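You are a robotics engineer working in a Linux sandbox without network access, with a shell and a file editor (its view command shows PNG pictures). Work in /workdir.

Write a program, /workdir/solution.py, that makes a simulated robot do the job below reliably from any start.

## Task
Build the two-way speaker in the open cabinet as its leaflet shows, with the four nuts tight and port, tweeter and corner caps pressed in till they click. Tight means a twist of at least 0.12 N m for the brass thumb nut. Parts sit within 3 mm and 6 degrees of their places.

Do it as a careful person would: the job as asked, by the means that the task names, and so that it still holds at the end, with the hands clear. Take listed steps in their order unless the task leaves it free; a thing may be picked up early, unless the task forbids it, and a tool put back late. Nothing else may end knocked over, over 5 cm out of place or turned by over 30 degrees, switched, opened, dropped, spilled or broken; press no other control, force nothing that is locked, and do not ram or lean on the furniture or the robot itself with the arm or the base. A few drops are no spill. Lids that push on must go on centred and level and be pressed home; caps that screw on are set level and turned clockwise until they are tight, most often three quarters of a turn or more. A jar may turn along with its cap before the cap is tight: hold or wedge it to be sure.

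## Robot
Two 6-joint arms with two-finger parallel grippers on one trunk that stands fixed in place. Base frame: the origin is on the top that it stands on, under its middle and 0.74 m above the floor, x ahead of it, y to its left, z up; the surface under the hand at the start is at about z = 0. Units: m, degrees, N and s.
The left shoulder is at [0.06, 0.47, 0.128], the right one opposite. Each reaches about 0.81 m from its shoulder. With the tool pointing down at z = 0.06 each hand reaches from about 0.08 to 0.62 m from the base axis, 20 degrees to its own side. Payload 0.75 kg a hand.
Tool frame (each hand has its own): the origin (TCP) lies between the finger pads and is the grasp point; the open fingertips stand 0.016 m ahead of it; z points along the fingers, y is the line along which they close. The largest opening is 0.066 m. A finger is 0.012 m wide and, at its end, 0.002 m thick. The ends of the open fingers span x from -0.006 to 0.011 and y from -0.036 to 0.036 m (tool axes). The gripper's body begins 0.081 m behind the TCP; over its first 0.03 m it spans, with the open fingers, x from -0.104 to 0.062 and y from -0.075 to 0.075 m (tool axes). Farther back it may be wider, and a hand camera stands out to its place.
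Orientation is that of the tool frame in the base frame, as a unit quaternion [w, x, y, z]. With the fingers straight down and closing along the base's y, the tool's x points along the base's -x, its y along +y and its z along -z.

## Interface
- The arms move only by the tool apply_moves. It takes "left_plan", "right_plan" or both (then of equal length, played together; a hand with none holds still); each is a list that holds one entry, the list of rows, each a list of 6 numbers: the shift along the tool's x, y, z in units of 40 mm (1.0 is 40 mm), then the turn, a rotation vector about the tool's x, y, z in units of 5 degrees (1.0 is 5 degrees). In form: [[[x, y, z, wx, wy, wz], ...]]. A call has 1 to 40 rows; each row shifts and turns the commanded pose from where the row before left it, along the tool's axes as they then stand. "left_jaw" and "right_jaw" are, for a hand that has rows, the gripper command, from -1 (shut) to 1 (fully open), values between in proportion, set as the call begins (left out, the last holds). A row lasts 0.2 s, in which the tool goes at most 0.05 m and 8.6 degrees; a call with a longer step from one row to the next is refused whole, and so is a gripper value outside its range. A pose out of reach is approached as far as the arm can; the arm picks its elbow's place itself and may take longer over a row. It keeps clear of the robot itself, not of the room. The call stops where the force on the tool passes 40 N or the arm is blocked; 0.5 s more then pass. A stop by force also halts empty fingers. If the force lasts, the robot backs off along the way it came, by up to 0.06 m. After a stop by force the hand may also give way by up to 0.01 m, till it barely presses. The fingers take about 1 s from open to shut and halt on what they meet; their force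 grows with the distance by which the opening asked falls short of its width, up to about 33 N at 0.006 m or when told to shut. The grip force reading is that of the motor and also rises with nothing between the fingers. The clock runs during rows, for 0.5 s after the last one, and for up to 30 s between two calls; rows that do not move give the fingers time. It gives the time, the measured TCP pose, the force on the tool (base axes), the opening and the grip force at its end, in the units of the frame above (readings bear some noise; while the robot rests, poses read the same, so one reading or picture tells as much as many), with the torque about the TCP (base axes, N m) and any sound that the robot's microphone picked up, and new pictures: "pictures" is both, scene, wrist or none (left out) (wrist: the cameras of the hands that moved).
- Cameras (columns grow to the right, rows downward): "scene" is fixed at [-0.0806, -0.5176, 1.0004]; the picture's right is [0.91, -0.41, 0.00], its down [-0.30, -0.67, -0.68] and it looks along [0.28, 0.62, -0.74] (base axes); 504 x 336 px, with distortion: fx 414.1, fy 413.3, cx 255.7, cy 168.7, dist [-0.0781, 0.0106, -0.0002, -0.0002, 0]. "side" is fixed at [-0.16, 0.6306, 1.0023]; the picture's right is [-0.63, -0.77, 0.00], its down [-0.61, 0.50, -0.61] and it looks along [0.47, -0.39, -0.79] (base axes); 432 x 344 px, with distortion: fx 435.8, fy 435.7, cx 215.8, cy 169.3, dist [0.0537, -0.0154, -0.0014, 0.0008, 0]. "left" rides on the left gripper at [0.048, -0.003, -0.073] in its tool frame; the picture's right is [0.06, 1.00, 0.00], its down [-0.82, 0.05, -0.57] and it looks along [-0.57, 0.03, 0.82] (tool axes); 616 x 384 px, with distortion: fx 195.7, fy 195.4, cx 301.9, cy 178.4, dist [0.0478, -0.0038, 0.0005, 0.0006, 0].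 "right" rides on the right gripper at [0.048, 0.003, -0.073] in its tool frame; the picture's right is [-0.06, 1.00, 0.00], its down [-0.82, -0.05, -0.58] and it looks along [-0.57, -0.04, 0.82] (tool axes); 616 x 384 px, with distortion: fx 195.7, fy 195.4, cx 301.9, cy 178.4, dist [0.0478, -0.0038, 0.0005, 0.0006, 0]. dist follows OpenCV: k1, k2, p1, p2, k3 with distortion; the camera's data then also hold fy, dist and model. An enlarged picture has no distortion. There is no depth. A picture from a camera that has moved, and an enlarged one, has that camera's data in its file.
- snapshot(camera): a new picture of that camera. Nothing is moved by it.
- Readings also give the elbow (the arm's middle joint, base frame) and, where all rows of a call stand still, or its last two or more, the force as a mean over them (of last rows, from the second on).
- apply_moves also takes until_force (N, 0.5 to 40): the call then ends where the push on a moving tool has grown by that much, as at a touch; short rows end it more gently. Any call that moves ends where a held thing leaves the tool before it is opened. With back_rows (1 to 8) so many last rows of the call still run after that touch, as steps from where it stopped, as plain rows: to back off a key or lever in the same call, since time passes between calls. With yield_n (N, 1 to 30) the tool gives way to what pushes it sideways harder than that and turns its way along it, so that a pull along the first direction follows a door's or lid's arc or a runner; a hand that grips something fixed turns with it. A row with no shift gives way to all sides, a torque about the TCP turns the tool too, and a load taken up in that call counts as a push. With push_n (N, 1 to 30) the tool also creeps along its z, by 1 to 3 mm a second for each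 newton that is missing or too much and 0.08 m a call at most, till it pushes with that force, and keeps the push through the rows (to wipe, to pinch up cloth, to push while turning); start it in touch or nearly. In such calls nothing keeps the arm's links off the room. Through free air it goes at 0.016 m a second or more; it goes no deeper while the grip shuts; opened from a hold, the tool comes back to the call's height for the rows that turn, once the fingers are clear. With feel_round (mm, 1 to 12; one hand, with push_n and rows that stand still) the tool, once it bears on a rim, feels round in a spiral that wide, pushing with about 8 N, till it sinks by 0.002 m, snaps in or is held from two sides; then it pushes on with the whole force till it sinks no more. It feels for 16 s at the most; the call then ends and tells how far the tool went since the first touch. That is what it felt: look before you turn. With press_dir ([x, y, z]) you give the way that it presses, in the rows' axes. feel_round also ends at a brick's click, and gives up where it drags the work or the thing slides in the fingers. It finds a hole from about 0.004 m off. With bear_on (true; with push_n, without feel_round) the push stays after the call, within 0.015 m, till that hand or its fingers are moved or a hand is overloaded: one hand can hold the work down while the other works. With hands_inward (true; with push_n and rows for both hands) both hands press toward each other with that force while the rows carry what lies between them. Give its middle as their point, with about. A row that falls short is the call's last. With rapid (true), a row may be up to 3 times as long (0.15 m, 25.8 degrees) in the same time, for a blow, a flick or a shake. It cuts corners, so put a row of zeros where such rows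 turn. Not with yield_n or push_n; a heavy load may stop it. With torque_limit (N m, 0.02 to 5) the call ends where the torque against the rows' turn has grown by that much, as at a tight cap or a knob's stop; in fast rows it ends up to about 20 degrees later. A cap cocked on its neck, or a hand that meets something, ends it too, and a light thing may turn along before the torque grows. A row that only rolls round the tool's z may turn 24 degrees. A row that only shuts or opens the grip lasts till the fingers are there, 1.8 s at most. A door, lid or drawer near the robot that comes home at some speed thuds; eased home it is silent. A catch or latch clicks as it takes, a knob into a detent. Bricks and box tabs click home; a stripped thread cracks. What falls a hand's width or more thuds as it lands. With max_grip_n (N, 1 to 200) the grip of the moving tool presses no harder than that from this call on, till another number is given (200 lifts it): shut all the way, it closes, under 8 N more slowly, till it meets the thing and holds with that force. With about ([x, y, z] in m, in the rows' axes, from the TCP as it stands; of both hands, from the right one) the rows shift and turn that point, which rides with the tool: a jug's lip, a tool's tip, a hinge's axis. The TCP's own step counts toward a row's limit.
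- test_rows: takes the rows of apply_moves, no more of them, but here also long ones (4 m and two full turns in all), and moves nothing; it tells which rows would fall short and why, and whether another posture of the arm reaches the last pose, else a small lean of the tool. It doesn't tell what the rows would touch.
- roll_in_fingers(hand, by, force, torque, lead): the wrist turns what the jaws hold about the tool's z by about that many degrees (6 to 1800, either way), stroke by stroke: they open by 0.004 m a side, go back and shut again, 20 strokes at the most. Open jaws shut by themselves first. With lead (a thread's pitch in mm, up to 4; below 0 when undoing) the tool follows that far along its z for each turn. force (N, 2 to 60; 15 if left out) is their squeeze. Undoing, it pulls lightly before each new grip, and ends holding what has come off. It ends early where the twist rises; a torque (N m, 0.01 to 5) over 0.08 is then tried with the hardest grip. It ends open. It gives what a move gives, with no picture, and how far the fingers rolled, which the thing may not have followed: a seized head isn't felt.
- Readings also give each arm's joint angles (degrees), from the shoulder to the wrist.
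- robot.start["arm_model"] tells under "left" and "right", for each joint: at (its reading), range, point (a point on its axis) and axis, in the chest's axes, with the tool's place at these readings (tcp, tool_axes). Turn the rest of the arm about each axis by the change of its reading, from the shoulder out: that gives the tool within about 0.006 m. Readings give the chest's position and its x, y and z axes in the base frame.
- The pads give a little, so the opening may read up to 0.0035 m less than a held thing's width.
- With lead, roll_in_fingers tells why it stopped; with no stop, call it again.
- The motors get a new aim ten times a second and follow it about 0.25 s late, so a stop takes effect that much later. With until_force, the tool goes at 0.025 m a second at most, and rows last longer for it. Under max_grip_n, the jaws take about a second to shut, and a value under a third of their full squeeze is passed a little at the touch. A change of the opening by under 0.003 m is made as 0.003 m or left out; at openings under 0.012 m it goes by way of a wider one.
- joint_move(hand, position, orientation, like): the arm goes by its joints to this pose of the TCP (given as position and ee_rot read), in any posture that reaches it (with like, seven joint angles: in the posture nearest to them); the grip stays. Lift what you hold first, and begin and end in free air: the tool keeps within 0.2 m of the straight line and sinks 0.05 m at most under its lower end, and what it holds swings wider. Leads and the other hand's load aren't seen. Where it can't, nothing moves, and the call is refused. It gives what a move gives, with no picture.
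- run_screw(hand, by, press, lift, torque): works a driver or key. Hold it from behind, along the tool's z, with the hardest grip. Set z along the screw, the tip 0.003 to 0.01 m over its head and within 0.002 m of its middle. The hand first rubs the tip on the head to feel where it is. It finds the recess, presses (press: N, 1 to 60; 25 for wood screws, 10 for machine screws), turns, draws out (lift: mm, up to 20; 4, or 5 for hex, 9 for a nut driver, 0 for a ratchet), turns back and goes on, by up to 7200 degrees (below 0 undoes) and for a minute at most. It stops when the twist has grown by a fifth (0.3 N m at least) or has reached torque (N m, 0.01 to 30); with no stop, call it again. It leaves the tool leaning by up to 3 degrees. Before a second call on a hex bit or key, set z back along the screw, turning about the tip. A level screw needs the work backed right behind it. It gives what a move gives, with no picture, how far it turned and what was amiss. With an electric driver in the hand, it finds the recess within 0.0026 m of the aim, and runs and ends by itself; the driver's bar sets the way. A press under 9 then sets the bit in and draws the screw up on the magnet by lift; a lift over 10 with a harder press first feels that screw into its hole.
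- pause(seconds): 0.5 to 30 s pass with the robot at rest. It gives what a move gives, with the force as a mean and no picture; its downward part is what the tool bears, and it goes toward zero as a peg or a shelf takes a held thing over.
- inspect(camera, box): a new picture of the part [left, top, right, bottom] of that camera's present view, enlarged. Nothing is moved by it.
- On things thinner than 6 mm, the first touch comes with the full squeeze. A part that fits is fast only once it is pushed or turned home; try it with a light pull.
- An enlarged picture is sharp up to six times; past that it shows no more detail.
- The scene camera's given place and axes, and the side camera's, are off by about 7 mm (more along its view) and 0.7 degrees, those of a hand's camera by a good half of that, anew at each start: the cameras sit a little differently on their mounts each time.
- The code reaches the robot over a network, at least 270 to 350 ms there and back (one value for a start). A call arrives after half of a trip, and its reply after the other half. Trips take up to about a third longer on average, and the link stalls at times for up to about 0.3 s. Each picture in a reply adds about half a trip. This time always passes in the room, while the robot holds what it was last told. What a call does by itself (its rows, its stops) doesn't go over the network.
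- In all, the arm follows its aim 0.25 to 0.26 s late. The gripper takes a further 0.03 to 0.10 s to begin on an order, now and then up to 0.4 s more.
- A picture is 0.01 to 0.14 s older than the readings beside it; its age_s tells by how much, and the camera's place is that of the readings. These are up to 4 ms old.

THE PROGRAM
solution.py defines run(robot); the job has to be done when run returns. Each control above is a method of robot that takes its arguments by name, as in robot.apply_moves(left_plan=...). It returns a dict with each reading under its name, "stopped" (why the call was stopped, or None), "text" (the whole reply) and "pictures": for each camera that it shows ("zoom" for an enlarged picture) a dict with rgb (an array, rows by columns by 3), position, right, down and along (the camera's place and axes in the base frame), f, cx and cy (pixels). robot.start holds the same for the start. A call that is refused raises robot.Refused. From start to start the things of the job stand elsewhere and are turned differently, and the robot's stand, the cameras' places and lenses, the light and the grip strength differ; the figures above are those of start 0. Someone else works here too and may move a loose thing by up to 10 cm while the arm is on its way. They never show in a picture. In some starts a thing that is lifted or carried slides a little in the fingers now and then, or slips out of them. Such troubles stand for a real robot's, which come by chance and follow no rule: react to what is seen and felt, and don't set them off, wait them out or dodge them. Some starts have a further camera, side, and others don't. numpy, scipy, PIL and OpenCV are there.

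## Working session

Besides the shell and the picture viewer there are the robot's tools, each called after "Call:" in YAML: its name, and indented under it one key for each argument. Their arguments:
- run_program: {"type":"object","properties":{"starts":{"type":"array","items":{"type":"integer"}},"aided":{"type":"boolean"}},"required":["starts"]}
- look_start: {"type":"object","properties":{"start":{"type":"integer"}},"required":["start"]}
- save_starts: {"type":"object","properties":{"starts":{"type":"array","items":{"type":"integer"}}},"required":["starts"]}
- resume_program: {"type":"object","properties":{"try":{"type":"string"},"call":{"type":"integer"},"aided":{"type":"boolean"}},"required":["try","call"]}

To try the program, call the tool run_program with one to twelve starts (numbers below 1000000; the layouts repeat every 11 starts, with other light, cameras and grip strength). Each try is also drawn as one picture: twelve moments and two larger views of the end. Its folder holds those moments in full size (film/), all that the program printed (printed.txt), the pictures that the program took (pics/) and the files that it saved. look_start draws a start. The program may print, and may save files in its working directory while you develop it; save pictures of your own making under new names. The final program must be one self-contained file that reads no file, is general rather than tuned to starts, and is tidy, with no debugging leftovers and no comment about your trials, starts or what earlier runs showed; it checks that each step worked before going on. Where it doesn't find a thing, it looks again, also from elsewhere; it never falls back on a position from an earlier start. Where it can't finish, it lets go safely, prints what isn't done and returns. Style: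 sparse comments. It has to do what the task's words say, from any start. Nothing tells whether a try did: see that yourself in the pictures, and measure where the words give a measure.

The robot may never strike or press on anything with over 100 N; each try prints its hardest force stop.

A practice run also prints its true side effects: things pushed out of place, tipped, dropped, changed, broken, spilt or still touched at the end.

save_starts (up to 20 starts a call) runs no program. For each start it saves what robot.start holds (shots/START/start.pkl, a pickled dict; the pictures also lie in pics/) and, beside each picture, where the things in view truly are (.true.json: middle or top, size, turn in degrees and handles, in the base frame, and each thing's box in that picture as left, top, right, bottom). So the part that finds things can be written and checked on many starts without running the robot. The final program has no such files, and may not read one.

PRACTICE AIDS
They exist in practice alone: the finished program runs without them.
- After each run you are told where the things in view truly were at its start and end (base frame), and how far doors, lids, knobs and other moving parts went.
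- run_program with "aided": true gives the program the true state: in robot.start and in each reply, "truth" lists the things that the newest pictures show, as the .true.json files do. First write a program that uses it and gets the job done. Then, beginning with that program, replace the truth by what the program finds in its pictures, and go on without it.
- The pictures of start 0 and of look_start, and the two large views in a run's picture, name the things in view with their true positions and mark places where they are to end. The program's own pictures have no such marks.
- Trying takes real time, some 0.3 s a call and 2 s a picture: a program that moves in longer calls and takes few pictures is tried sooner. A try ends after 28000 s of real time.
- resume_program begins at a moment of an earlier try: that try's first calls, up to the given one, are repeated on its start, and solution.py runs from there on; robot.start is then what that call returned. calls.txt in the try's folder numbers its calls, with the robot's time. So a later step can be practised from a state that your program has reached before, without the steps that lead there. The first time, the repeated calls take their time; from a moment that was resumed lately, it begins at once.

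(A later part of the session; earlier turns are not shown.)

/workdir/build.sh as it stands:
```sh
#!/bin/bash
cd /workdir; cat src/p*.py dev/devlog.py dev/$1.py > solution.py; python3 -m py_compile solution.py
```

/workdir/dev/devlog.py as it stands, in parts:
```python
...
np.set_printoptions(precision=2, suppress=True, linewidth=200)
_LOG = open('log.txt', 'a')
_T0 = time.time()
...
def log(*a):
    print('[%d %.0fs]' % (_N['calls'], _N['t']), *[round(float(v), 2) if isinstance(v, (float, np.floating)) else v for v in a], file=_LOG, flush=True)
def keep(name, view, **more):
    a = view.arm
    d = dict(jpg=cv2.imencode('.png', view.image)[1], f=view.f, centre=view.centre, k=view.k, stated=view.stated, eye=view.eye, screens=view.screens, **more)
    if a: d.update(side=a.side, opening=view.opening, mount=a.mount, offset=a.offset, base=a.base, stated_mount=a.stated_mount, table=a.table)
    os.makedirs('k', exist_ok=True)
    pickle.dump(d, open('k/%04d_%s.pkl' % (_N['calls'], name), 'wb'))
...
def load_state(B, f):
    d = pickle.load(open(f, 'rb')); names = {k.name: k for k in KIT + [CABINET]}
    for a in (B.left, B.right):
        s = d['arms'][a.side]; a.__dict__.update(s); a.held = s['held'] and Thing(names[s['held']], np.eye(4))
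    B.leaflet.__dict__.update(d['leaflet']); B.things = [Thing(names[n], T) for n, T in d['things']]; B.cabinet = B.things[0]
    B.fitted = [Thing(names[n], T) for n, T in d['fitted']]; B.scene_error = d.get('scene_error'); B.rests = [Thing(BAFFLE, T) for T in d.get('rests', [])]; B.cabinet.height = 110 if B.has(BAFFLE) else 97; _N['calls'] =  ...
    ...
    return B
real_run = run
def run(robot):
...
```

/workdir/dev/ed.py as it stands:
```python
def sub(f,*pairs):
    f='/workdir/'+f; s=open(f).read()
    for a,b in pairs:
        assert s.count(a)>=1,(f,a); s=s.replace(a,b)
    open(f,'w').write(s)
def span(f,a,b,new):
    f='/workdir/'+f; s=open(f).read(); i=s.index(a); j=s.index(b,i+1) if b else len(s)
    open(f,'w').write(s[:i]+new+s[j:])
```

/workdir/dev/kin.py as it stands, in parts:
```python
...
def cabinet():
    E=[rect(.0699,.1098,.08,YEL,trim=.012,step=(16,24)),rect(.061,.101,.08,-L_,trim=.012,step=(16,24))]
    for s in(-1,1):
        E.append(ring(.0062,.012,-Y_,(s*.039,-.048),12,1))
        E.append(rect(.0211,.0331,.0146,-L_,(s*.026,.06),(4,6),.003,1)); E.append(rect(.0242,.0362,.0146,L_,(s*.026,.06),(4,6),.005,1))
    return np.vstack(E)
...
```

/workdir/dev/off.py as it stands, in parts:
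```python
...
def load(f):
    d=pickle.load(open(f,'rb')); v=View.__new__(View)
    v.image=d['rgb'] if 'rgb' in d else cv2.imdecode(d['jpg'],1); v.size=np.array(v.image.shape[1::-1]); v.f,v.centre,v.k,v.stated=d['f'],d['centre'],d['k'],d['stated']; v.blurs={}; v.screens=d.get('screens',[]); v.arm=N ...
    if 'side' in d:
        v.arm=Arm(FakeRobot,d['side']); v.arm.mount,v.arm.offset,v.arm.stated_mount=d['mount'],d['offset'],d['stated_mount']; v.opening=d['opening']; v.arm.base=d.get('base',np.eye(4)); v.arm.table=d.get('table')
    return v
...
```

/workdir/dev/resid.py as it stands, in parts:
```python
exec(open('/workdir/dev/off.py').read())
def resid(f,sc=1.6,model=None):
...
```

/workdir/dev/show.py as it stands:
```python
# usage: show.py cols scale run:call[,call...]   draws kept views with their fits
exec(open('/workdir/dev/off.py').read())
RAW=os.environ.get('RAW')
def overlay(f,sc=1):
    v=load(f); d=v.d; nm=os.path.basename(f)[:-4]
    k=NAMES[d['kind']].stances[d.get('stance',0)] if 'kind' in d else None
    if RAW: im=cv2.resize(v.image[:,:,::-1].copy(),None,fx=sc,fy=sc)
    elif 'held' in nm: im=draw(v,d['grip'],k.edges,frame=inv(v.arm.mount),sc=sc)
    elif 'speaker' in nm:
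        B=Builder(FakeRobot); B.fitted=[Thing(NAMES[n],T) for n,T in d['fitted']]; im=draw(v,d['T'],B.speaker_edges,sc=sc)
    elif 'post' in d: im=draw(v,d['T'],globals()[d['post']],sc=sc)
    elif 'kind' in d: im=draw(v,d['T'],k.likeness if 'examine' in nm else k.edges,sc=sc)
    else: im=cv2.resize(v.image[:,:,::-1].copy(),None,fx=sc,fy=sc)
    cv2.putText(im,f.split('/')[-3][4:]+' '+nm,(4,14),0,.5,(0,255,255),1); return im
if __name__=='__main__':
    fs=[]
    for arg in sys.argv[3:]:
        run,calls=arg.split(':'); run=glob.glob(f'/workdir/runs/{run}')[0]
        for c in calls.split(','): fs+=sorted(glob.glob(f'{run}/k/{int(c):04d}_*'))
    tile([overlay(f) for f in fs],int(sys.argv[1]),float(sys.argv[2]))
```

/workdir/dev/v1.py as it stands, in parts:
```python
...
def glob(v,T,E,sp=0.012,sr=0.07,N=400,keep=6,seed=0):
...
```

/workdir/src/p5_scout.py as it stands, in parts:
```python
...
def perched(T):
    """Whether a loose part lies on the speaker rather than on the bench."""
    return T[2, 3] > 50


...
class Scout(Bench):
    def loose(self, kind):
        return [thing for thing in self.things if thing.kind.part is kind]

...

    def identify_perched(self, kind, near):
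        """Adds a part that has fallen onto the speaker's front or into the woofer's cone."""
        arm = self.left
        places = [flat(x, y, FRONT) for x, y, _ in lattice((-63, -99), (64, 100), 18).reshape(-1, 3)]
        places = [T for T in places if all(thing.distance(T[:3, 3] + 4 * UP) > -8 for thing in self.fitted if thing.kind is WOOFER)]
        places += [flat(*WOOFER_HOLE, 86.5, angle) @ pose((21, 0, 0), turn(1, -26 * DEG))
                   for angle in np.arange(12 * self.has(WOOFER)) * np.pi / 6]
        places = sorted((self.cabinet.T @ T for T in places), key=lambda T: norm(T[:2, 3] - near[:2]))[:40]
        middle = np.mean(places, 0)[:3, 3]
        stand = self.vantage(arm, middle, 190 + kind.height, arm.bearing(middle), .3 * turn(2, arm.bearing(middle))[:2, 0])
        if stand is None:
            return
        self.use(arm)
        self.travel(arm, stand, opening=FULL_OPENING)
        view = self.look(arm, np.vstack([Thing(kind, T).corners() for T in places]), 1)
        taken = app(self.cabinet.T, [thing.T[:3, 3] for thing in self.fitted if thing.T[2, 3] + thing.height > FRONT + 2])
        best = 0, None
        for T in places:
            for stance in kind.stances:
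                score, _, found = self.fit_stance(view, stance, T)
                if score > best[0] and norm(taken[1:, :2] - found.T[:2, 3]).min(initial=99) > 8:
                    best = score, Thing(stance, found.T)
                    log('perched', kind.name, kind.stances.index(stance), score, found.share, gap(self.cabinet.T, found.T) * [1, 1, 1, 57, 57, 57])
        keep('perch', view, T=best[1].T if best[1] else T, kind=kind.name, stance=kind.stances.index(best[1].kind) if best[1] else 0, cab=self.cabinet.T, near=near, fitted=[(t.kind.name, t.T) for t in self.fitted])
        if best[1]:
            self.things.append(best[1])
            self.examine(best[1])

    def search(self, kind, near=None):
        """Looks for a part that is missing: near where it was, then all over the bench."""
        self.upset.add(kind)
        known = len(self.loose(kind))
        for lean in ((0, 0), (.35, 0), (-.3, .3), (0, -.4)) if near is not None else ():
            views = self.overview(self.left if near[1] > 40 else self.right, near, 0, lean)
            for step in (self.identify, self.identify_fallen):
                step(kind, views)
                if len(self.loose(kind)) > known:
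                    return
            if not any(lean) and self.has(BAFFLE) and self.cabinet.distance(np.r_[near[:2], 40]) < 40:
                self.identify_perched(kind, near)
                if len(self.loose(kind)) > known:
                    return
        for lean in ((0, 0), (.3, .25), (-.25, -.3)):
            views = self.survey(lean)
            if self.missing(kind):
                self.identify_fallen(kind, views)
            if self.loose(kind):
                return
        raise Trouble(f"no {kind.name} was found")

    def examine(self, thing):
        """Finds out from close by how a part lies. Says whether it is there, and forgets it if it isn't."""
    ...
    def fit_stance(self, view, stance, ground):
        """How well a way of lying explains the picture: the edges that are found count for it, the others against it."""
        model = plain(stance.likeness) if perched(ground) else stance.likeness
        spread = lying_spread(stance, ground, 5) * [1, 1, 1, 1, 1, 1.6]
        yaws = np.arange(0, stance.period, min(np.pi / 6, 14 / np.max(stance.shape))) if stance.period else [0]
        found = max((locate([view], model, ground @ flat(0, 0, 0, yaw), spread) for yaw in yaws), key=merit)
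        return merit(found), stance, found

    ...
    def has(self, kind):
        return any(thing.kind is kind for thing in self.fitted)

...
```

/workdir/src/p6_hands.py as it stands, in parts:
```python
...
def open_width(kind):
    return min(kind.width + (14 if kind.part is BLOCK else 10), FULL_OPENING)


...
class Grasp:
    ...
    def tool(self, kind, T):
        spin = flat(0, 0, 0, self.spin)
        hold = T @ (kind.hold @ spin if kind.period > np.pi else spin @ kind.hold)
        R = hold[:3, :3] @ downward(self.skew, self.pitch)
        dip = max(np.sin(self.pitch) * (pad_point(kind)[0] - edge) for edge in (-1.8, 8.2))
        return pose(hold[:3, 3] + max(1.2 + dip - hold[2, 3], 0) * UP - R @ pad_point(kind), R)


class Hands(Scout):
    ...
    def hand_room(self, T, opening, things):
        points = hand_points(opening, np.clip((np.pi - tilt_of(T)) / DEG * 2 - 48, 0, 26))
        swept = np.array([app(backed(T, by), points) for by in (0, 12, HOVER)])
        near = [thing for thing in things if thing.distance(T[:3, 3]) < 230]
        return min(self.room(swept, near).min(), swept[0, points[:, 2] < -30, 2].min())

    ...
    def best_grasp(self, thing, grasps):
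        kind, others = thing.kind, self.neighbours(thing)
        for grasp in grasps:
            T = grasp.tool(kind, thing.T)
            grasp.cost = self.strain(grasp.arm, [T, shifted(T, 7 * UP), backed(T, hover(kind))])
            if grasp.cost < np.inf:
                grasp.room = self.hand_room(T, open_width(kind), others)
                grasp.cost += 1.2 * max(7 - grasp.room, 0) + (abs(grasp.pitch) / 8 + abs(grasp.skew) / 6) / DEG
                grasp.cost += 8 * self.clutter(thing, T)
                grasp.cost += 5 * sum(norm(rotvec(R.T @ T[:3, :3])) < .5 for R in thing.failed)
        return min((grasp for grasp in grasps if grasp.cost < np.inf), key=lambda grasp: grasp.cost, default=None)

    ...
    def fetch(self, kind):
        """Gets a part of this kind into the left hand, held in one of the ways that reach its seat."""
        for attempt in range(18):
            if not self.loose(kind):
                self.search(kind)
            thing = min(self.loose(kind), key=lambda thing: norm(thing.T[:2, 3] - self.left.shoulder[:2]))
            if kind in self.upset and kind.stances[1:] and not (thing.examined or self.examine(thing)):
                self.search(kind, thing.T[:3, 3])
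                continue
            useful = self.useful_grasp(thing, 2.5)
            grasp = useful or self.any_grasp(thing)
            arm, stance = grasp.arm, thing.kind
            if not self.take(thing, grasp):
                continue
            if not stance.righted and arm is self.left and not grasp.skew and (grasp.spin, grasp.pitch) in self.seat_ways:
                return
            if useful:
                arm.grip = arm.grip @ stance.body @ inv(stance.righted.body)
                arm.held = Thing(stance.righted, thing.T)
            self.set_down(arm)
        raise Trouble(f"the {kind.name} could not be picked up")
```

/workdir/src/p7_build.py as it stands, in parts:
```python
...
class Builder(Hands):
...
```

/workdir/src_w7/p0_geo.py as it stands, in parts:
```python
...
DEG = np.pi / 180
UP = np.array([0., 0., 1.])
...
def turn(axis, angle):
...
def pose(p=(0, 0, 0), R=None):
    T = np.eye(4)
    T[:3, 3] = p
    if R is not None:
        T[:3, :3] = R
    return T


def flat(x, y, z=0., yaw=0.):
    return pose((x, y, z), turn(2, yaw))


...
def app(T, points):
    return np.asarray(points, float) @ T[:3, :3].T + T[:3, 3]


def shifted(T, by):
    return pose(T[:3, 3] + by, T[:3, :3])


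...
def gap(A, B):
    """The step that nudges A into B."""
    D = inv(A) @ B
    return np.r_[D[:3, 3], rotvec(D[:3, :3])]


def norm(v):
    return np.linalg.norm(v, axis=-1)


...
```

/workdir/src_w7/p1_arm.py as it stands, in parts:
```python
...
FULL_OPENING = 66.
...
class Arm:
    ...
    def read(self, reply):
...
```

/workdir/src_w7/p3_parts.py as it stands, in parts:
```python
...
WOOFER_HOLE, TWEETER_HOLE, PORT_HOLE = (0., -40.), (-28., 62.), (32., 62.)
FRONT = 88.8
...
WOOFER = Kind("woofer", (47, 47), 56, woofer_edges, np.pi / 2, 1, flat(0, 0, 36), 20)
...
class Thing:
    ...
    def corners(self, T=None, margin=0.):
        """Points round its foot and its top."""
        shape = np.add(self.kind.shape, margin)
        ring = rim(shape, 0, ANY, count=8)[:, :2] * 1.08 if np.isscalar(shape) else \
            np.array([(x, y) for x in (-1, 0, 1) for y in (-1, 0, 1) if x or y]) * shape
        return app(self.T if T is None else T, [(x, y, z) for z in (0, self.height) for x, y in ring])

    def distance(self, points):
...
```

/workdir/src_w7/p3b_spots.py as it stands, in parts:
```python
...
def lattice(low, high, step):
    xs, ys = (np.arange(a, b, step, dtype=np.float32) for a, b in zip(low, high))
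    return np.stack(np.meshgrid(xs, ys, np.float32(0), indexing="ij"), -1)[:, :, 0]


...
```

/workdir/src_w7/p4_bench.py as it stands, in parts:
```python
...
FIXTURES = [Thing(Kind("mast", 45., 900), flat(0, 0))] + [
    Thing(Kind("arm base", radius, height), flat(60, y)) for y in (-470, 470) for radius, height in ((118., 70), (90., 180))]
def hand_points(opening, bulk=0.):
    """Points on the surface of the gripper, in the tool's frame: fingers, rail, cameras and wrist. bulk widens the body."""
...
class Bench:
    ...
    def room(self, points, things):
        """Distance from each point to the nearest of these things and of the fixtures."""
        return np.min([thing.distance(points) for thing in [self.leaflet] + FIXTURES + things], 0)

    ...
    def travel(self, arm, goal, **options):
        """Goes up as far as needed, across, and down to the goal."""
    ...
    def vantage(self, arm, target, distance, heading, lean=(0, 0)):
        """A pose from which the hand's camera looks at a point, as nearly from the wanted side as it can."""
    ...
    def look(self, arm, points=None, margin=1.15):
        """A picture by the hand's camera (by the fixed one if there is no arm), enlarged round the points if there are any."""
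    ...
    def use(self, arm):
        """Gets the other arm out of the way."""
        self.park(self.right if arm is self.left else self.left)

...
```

View /tmp/m.png

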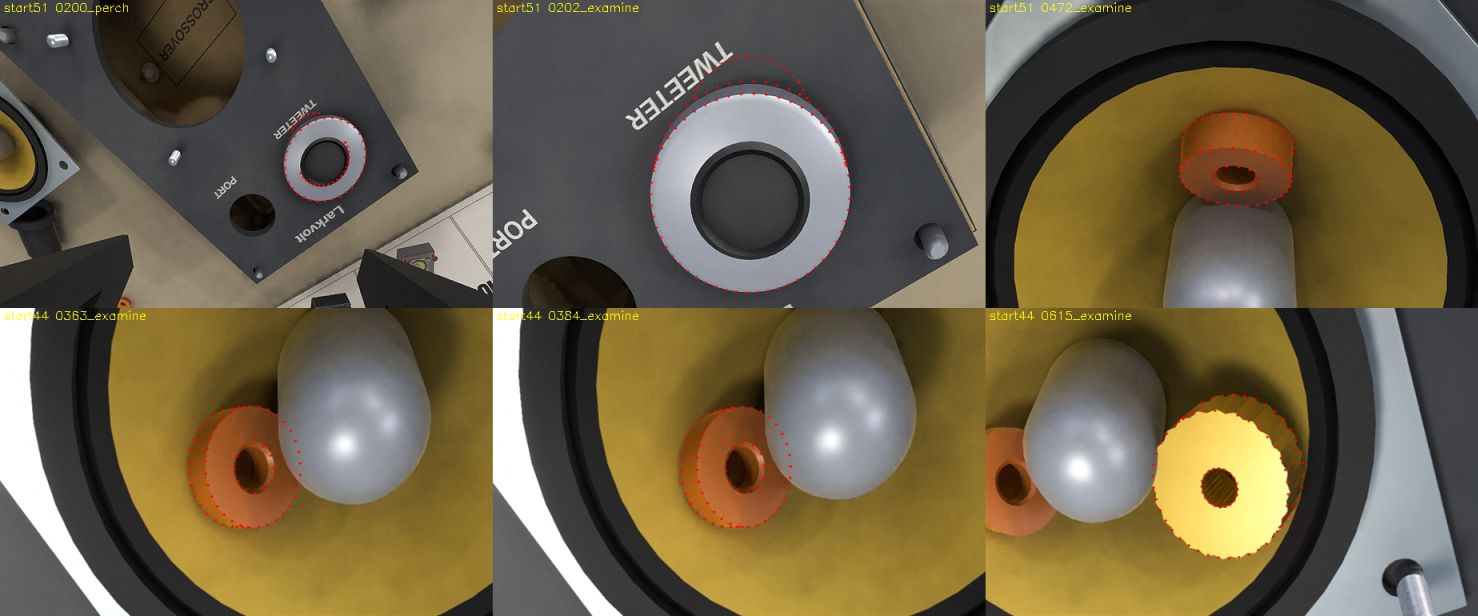

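```bash
cd /workdir; awk -F'[[ ]' '$2>=478 && $2<=503' runs/029_start51/log.txt | cut -c1-260; echo; awk -F'[[ ]' '$2>=750 && $2<=760' runs/029_start44/log.txt | cut -c1-400; grep -n "leaflet" runs/029_start44/log.txt; python3 dev/show.py 3 .8 029_start51:485,489,496 029_start44:754,756,762
```

```text
[478 1048s]   settle [-0.69 -0.56 -1.2 ] [-0.11 -0.12 -0.08 -0.07  0.14  0.44] [ 47.6   27.78  84.01   5.4  104.82  -8.08]
[478 1048s] take washer left spin 180.0 pitch 0.0 room 1.75 miss 0.88 high 1.2
[479 1050s] shut 16.5 28.6
[482 1052s] held washer 0.93 43 [-0.07  0.12 -0.22] [1.89 2.48 0.  ]
[483 1058s]   ~ apply_moves {'heard': 'thud'}
[484 1058s] held washer 0.76 34 [-1.01  0.05 -0.27] [-0.19  1.46 -0.  ]
[485 1058s] speaker 0.31 0.35 37 [0.26 0.36 0.  ] [-0.    0.    0.19]
[486 1058s] watch 5 0.39 0.62 182 [-0.74  0.21  0.01] [ 0.   -0.    0.04]
[487 1058s] watch 119 0.56 0.74 260 [-0.98  0.27  0.25] [0.   0.   0.06]
[489 1071s] speaker 0.32 0.45 107 [ 0.23 -0.15 -0.  ] [-0.    0.   -0.05]
[491 1079s] speaker 0.29 0.41 96 [ 0.53  0.53 -0.  ] [-0.   -0.   -0.46]
[493 1090s] speaker 0.49 0.59 166 [-0.07 -0.2   0.  ] [-0.   0.  -0.1]
[493 1090s] TROUBLE washer the cabinet was lost from sight
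[496 1102s] held washer 0.96 43 [-0.41  0.19  0.1 ] [0.36 1.99 0.  ]
[497 1104s]   ~ apply_moves {'stopped': 'stopped in row 5 (left hand): the force on the tool passed its limit at 45 N (the readings are from after the stop); the commanded pose is now the measured one'}
[498 1110s] set down washer [195.03  20.85  30.39]
[499 1111s]   ~ apply_moves {'stopped': 'stopped in row 1 (left hand): the force on the tool passed its limit at 46 N (the readings are from after the stop); the commanded pose is now the measured one'}
[501 1114s] === state drop wall 1043
[503 1122s] sight thumb nut 0.98 64 [-0.6  -0.61  0.17]

[750 1558s]   settle [ 0.32  0.23 -1.45] [ 0.03 -0.54  0.2   0.03  0.02  0.2 ] [ -3.61  11.37 130.01  -2.    74.62  -4.39]
[750 1558s] take corner cap left spin 0.0 pitch 38.0 room 17.67 miss 0.39 high 1.45
[751 1560s] shut 16.8 29.1
[754 1562s] held corner cap 0.94 33 [1.09 0.11 0.48] [-0.06 -2.77  0.2 ]
[756 1571s] held corner cap 1.0 22 [-0.29  0.02  0.2 ] [-0.08 -0.6  -0.  ]
[758 1575s]   ~ apply_moves {'stopped': 'stopped in row 7 (left hand): the force on the tool passed its limit at 40 N (the readings are from after the stop); the commanded pose is now the measured one'}
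[758 1575s] set down corner cap [230.85 490.25   8.66]
24:[59 130s] leaflet 284.0 0.71 110 [536.47 293.71   0.96] 0.16
219:[414 812s] leaflet 284.0 0.62 96 [536.57 293.11   0.65] 0.18
```

View /tmp/m.png

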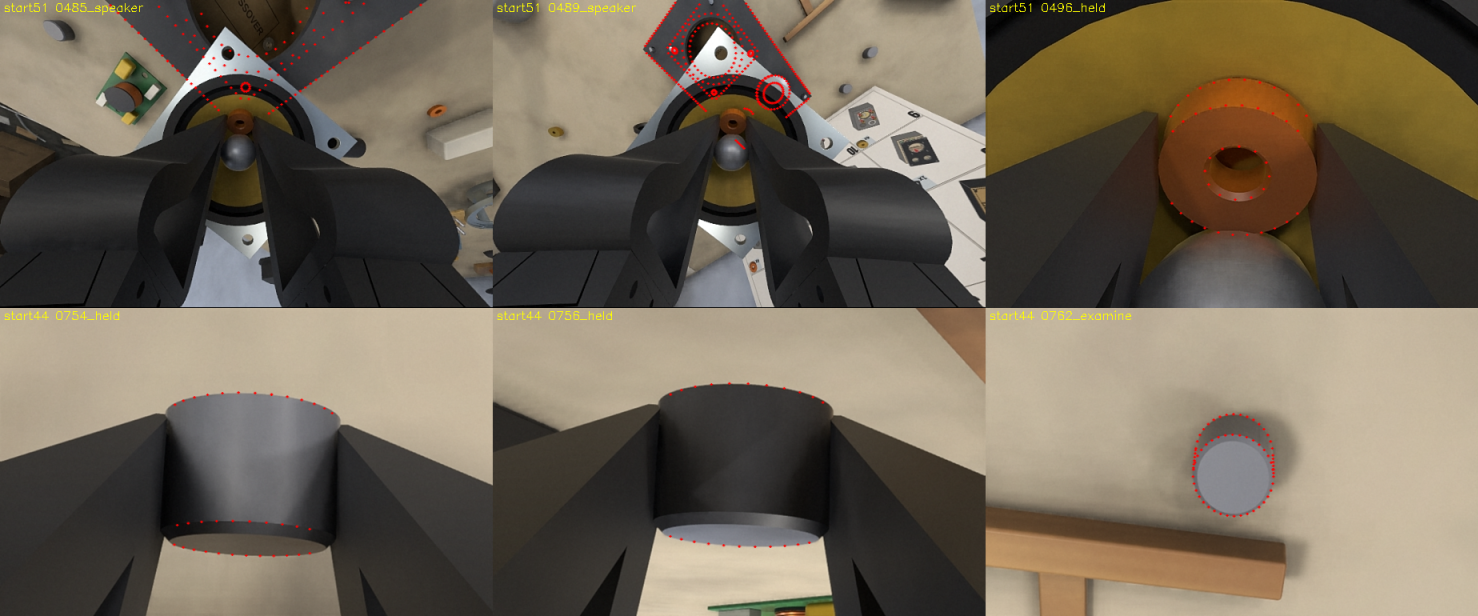

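```bash
cd /workdir; cat > /tmp/e4.py <<'E'
exec(open('/workdir/dev/ed.py').read())
span('src/p5_scout.py','    def identify_perched(','    def search(','''    def perches(self, near):
        """Where something dropped near this point may lie on the speaker: on its front, or in the woofer's cone."""
        places = [flat(x, y, FRONT) for x, y, _ in lattice((-63, -99), (64, 100), 18).reshape(-1, 3)]
        if self.has(WOOFER):
            places = [shifted(T, UP * 4 * (abs(T[:2, 3] - WOOFER_HOLE).max() < 47)) for T in places
                      if norm(T[:2, 3] - WOOFER_HOLE) > 33]
            places += [flat(*WOOFER_HOLE, 85.5, angle * DEG) @ pose((21, 0, 0), turn(1, -32 * DEG))
                       for angle in range(0, 360, 30)]
        return sorted((self.cabinet.T @ T for T in places), key=lambda T: norm(T[:2, 3] - near[:2]))[:40]

    def identify_perched(self, kind, near):
        """Adds a part that has fallen onto the speaker."""
        arm, places = self.left, self.perches(near)
        middle = np.mean(places, 0)[:3, 3]
        bearing = arm.bearing(middle)
        stand = self.vantage(arm, middle, 190 + kind.height, bearing, .3 * turn(2, bearing)[:2, 0])
        if stand is None:
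            return
        self.use(arm)
        self.travel(arm, stand, opening=FULL_OPENING)
        view = self.look(arm, np.vstack([Thing(kind, T).corners() for T in places]), 1)
        taken = [Thing(thing.kind, self.cabinet.T @ thing.T) for thing in self.fitted if not thing.kind.period]
        best = 0, None
        for T in places:
            for stance in kind.stances:
                score, _, found = self.fit_stance(view, stance, T)
                free = all(thing.distance(found.T[:3, 3] + 5 * UP) > 3 for thing in taken)
                if score > best[0] and free and abs(gap(T, found.T)[2]) < 4.5:
                    best = score, Thing(stance, found.T)
                    log('perched', kind.name, kind.stances.index(stance), score, found.share, gap(self.cabinet.T, found.T) * [1, 1, 1, 57, 57, 57])
        keep('perch', view, T=best[1].T if best[1] else T, kind=kind.name, stance=kind.stances.index(best[1].kind) if best[1] else 0, cab=self.cabinet.T, near=near, fitted=[(t.kind.name, t.T) for t in self.fitted])
        if best[1]:
            self.things.append(best[1])
            self.examine(best[1])

''')
sub('src/p6_hands.py',
("                grasp.room = self.hand_room(T, open_width(kind), others)\n",
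"                widths = [open_width(kind)] + [kind.width] * perched(thing.T)\n                grasp.room = min(self.hand_room(T, width, others) for width in widths)\n"),
("        return pose(hold[:3, 3] + max(1.2 + dip - hold[2, 3], 0) * UP","        floor = T[2, 3] + .5 if perched(T) else 0\n        return pose(hold[:3, 3] + max(floor + 1.2 + dip - hold[2, 3], 0) * UP"),
("            thing = min(self.loose(kind), key=lambda thing: norm(thing.T[:2, 3] - self.left.shoulder[:2]))\n",
"            thing = min(self.loose(kind), key=lambda thing: norm(thing.T[:3, 3] - self.left.shoulder) - 999 * perched(thing.T))\n"))
sub('src/p5_scout.py',("    return T[2, 3] > 50","    return bool(T[2, 3] > 50)"))
E
python3 /tmp/e4.py
cat > /tmp/t4.py <<'E'
exec(open('/workdir/dev/off.py').read())
exec(open('/workdir/dev/devlog.py').read().replace("_LOG = open('log.txt', 'a')","_LOG=sys.stdout").split('real_run')[0])
B=Builder(FakeRobot); load_state(B,sorted(glob.glob('/workdir/runs/029_start44/st/*drop*'))[-2])
v=load(glob.glob('/workdir/runs/029_start44/k/0756*')[0]); T=shifted(v.tool,-13*UP)
print(T, v.q/DEG, 'wrist',T[:3,3]-200*T[:3,2])
P=app(T,hand_points(17,26))
for t in B.things+FIXTURES+B.rests:
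    d=t.distance(P)
    if d.min()<40: print(t.kind.name,t.T[:3,3],d.min(),hand_points(17,26)[d.argmin()])
print('low',P[hand_points(17,26)[:,2]<-30,2].min())
E
python3 /tmp/t4.py
```

```text
[[  0.33   0.87  -0.37 234.9 ]
 [  0.56  -0.49  -0.66 497.67]
 [ -0.76   0.01  -0.65  29.08]
 [  0.     0.     0.     1.  ]] [ -32.65   11.01  131.71   21.57   81.76 -166.4 ] wrist [308.27 630.2  159.65]
baffle [387.95 514.47   0.  ] -0.42774978817946163 [ 66.  13. -74.]
low 27.23853284414006
```

```bash
cd /workdir; python3 - <<'E'
exec(open('/workdir/dev/ed.py').read())
sub('src/p6_hands.py',
("        return min(self.room(swept, near).min(), swept[0, points[:, 2] < -30, 2].min())",
"        body = swept[0, points[:, 2] < -30]\n        return min(self.room(swept, near).min(), self.room(body, self.rests).min(), body[:, 2].min())"))
E
./build.sh full
```

```text
(no output)
```

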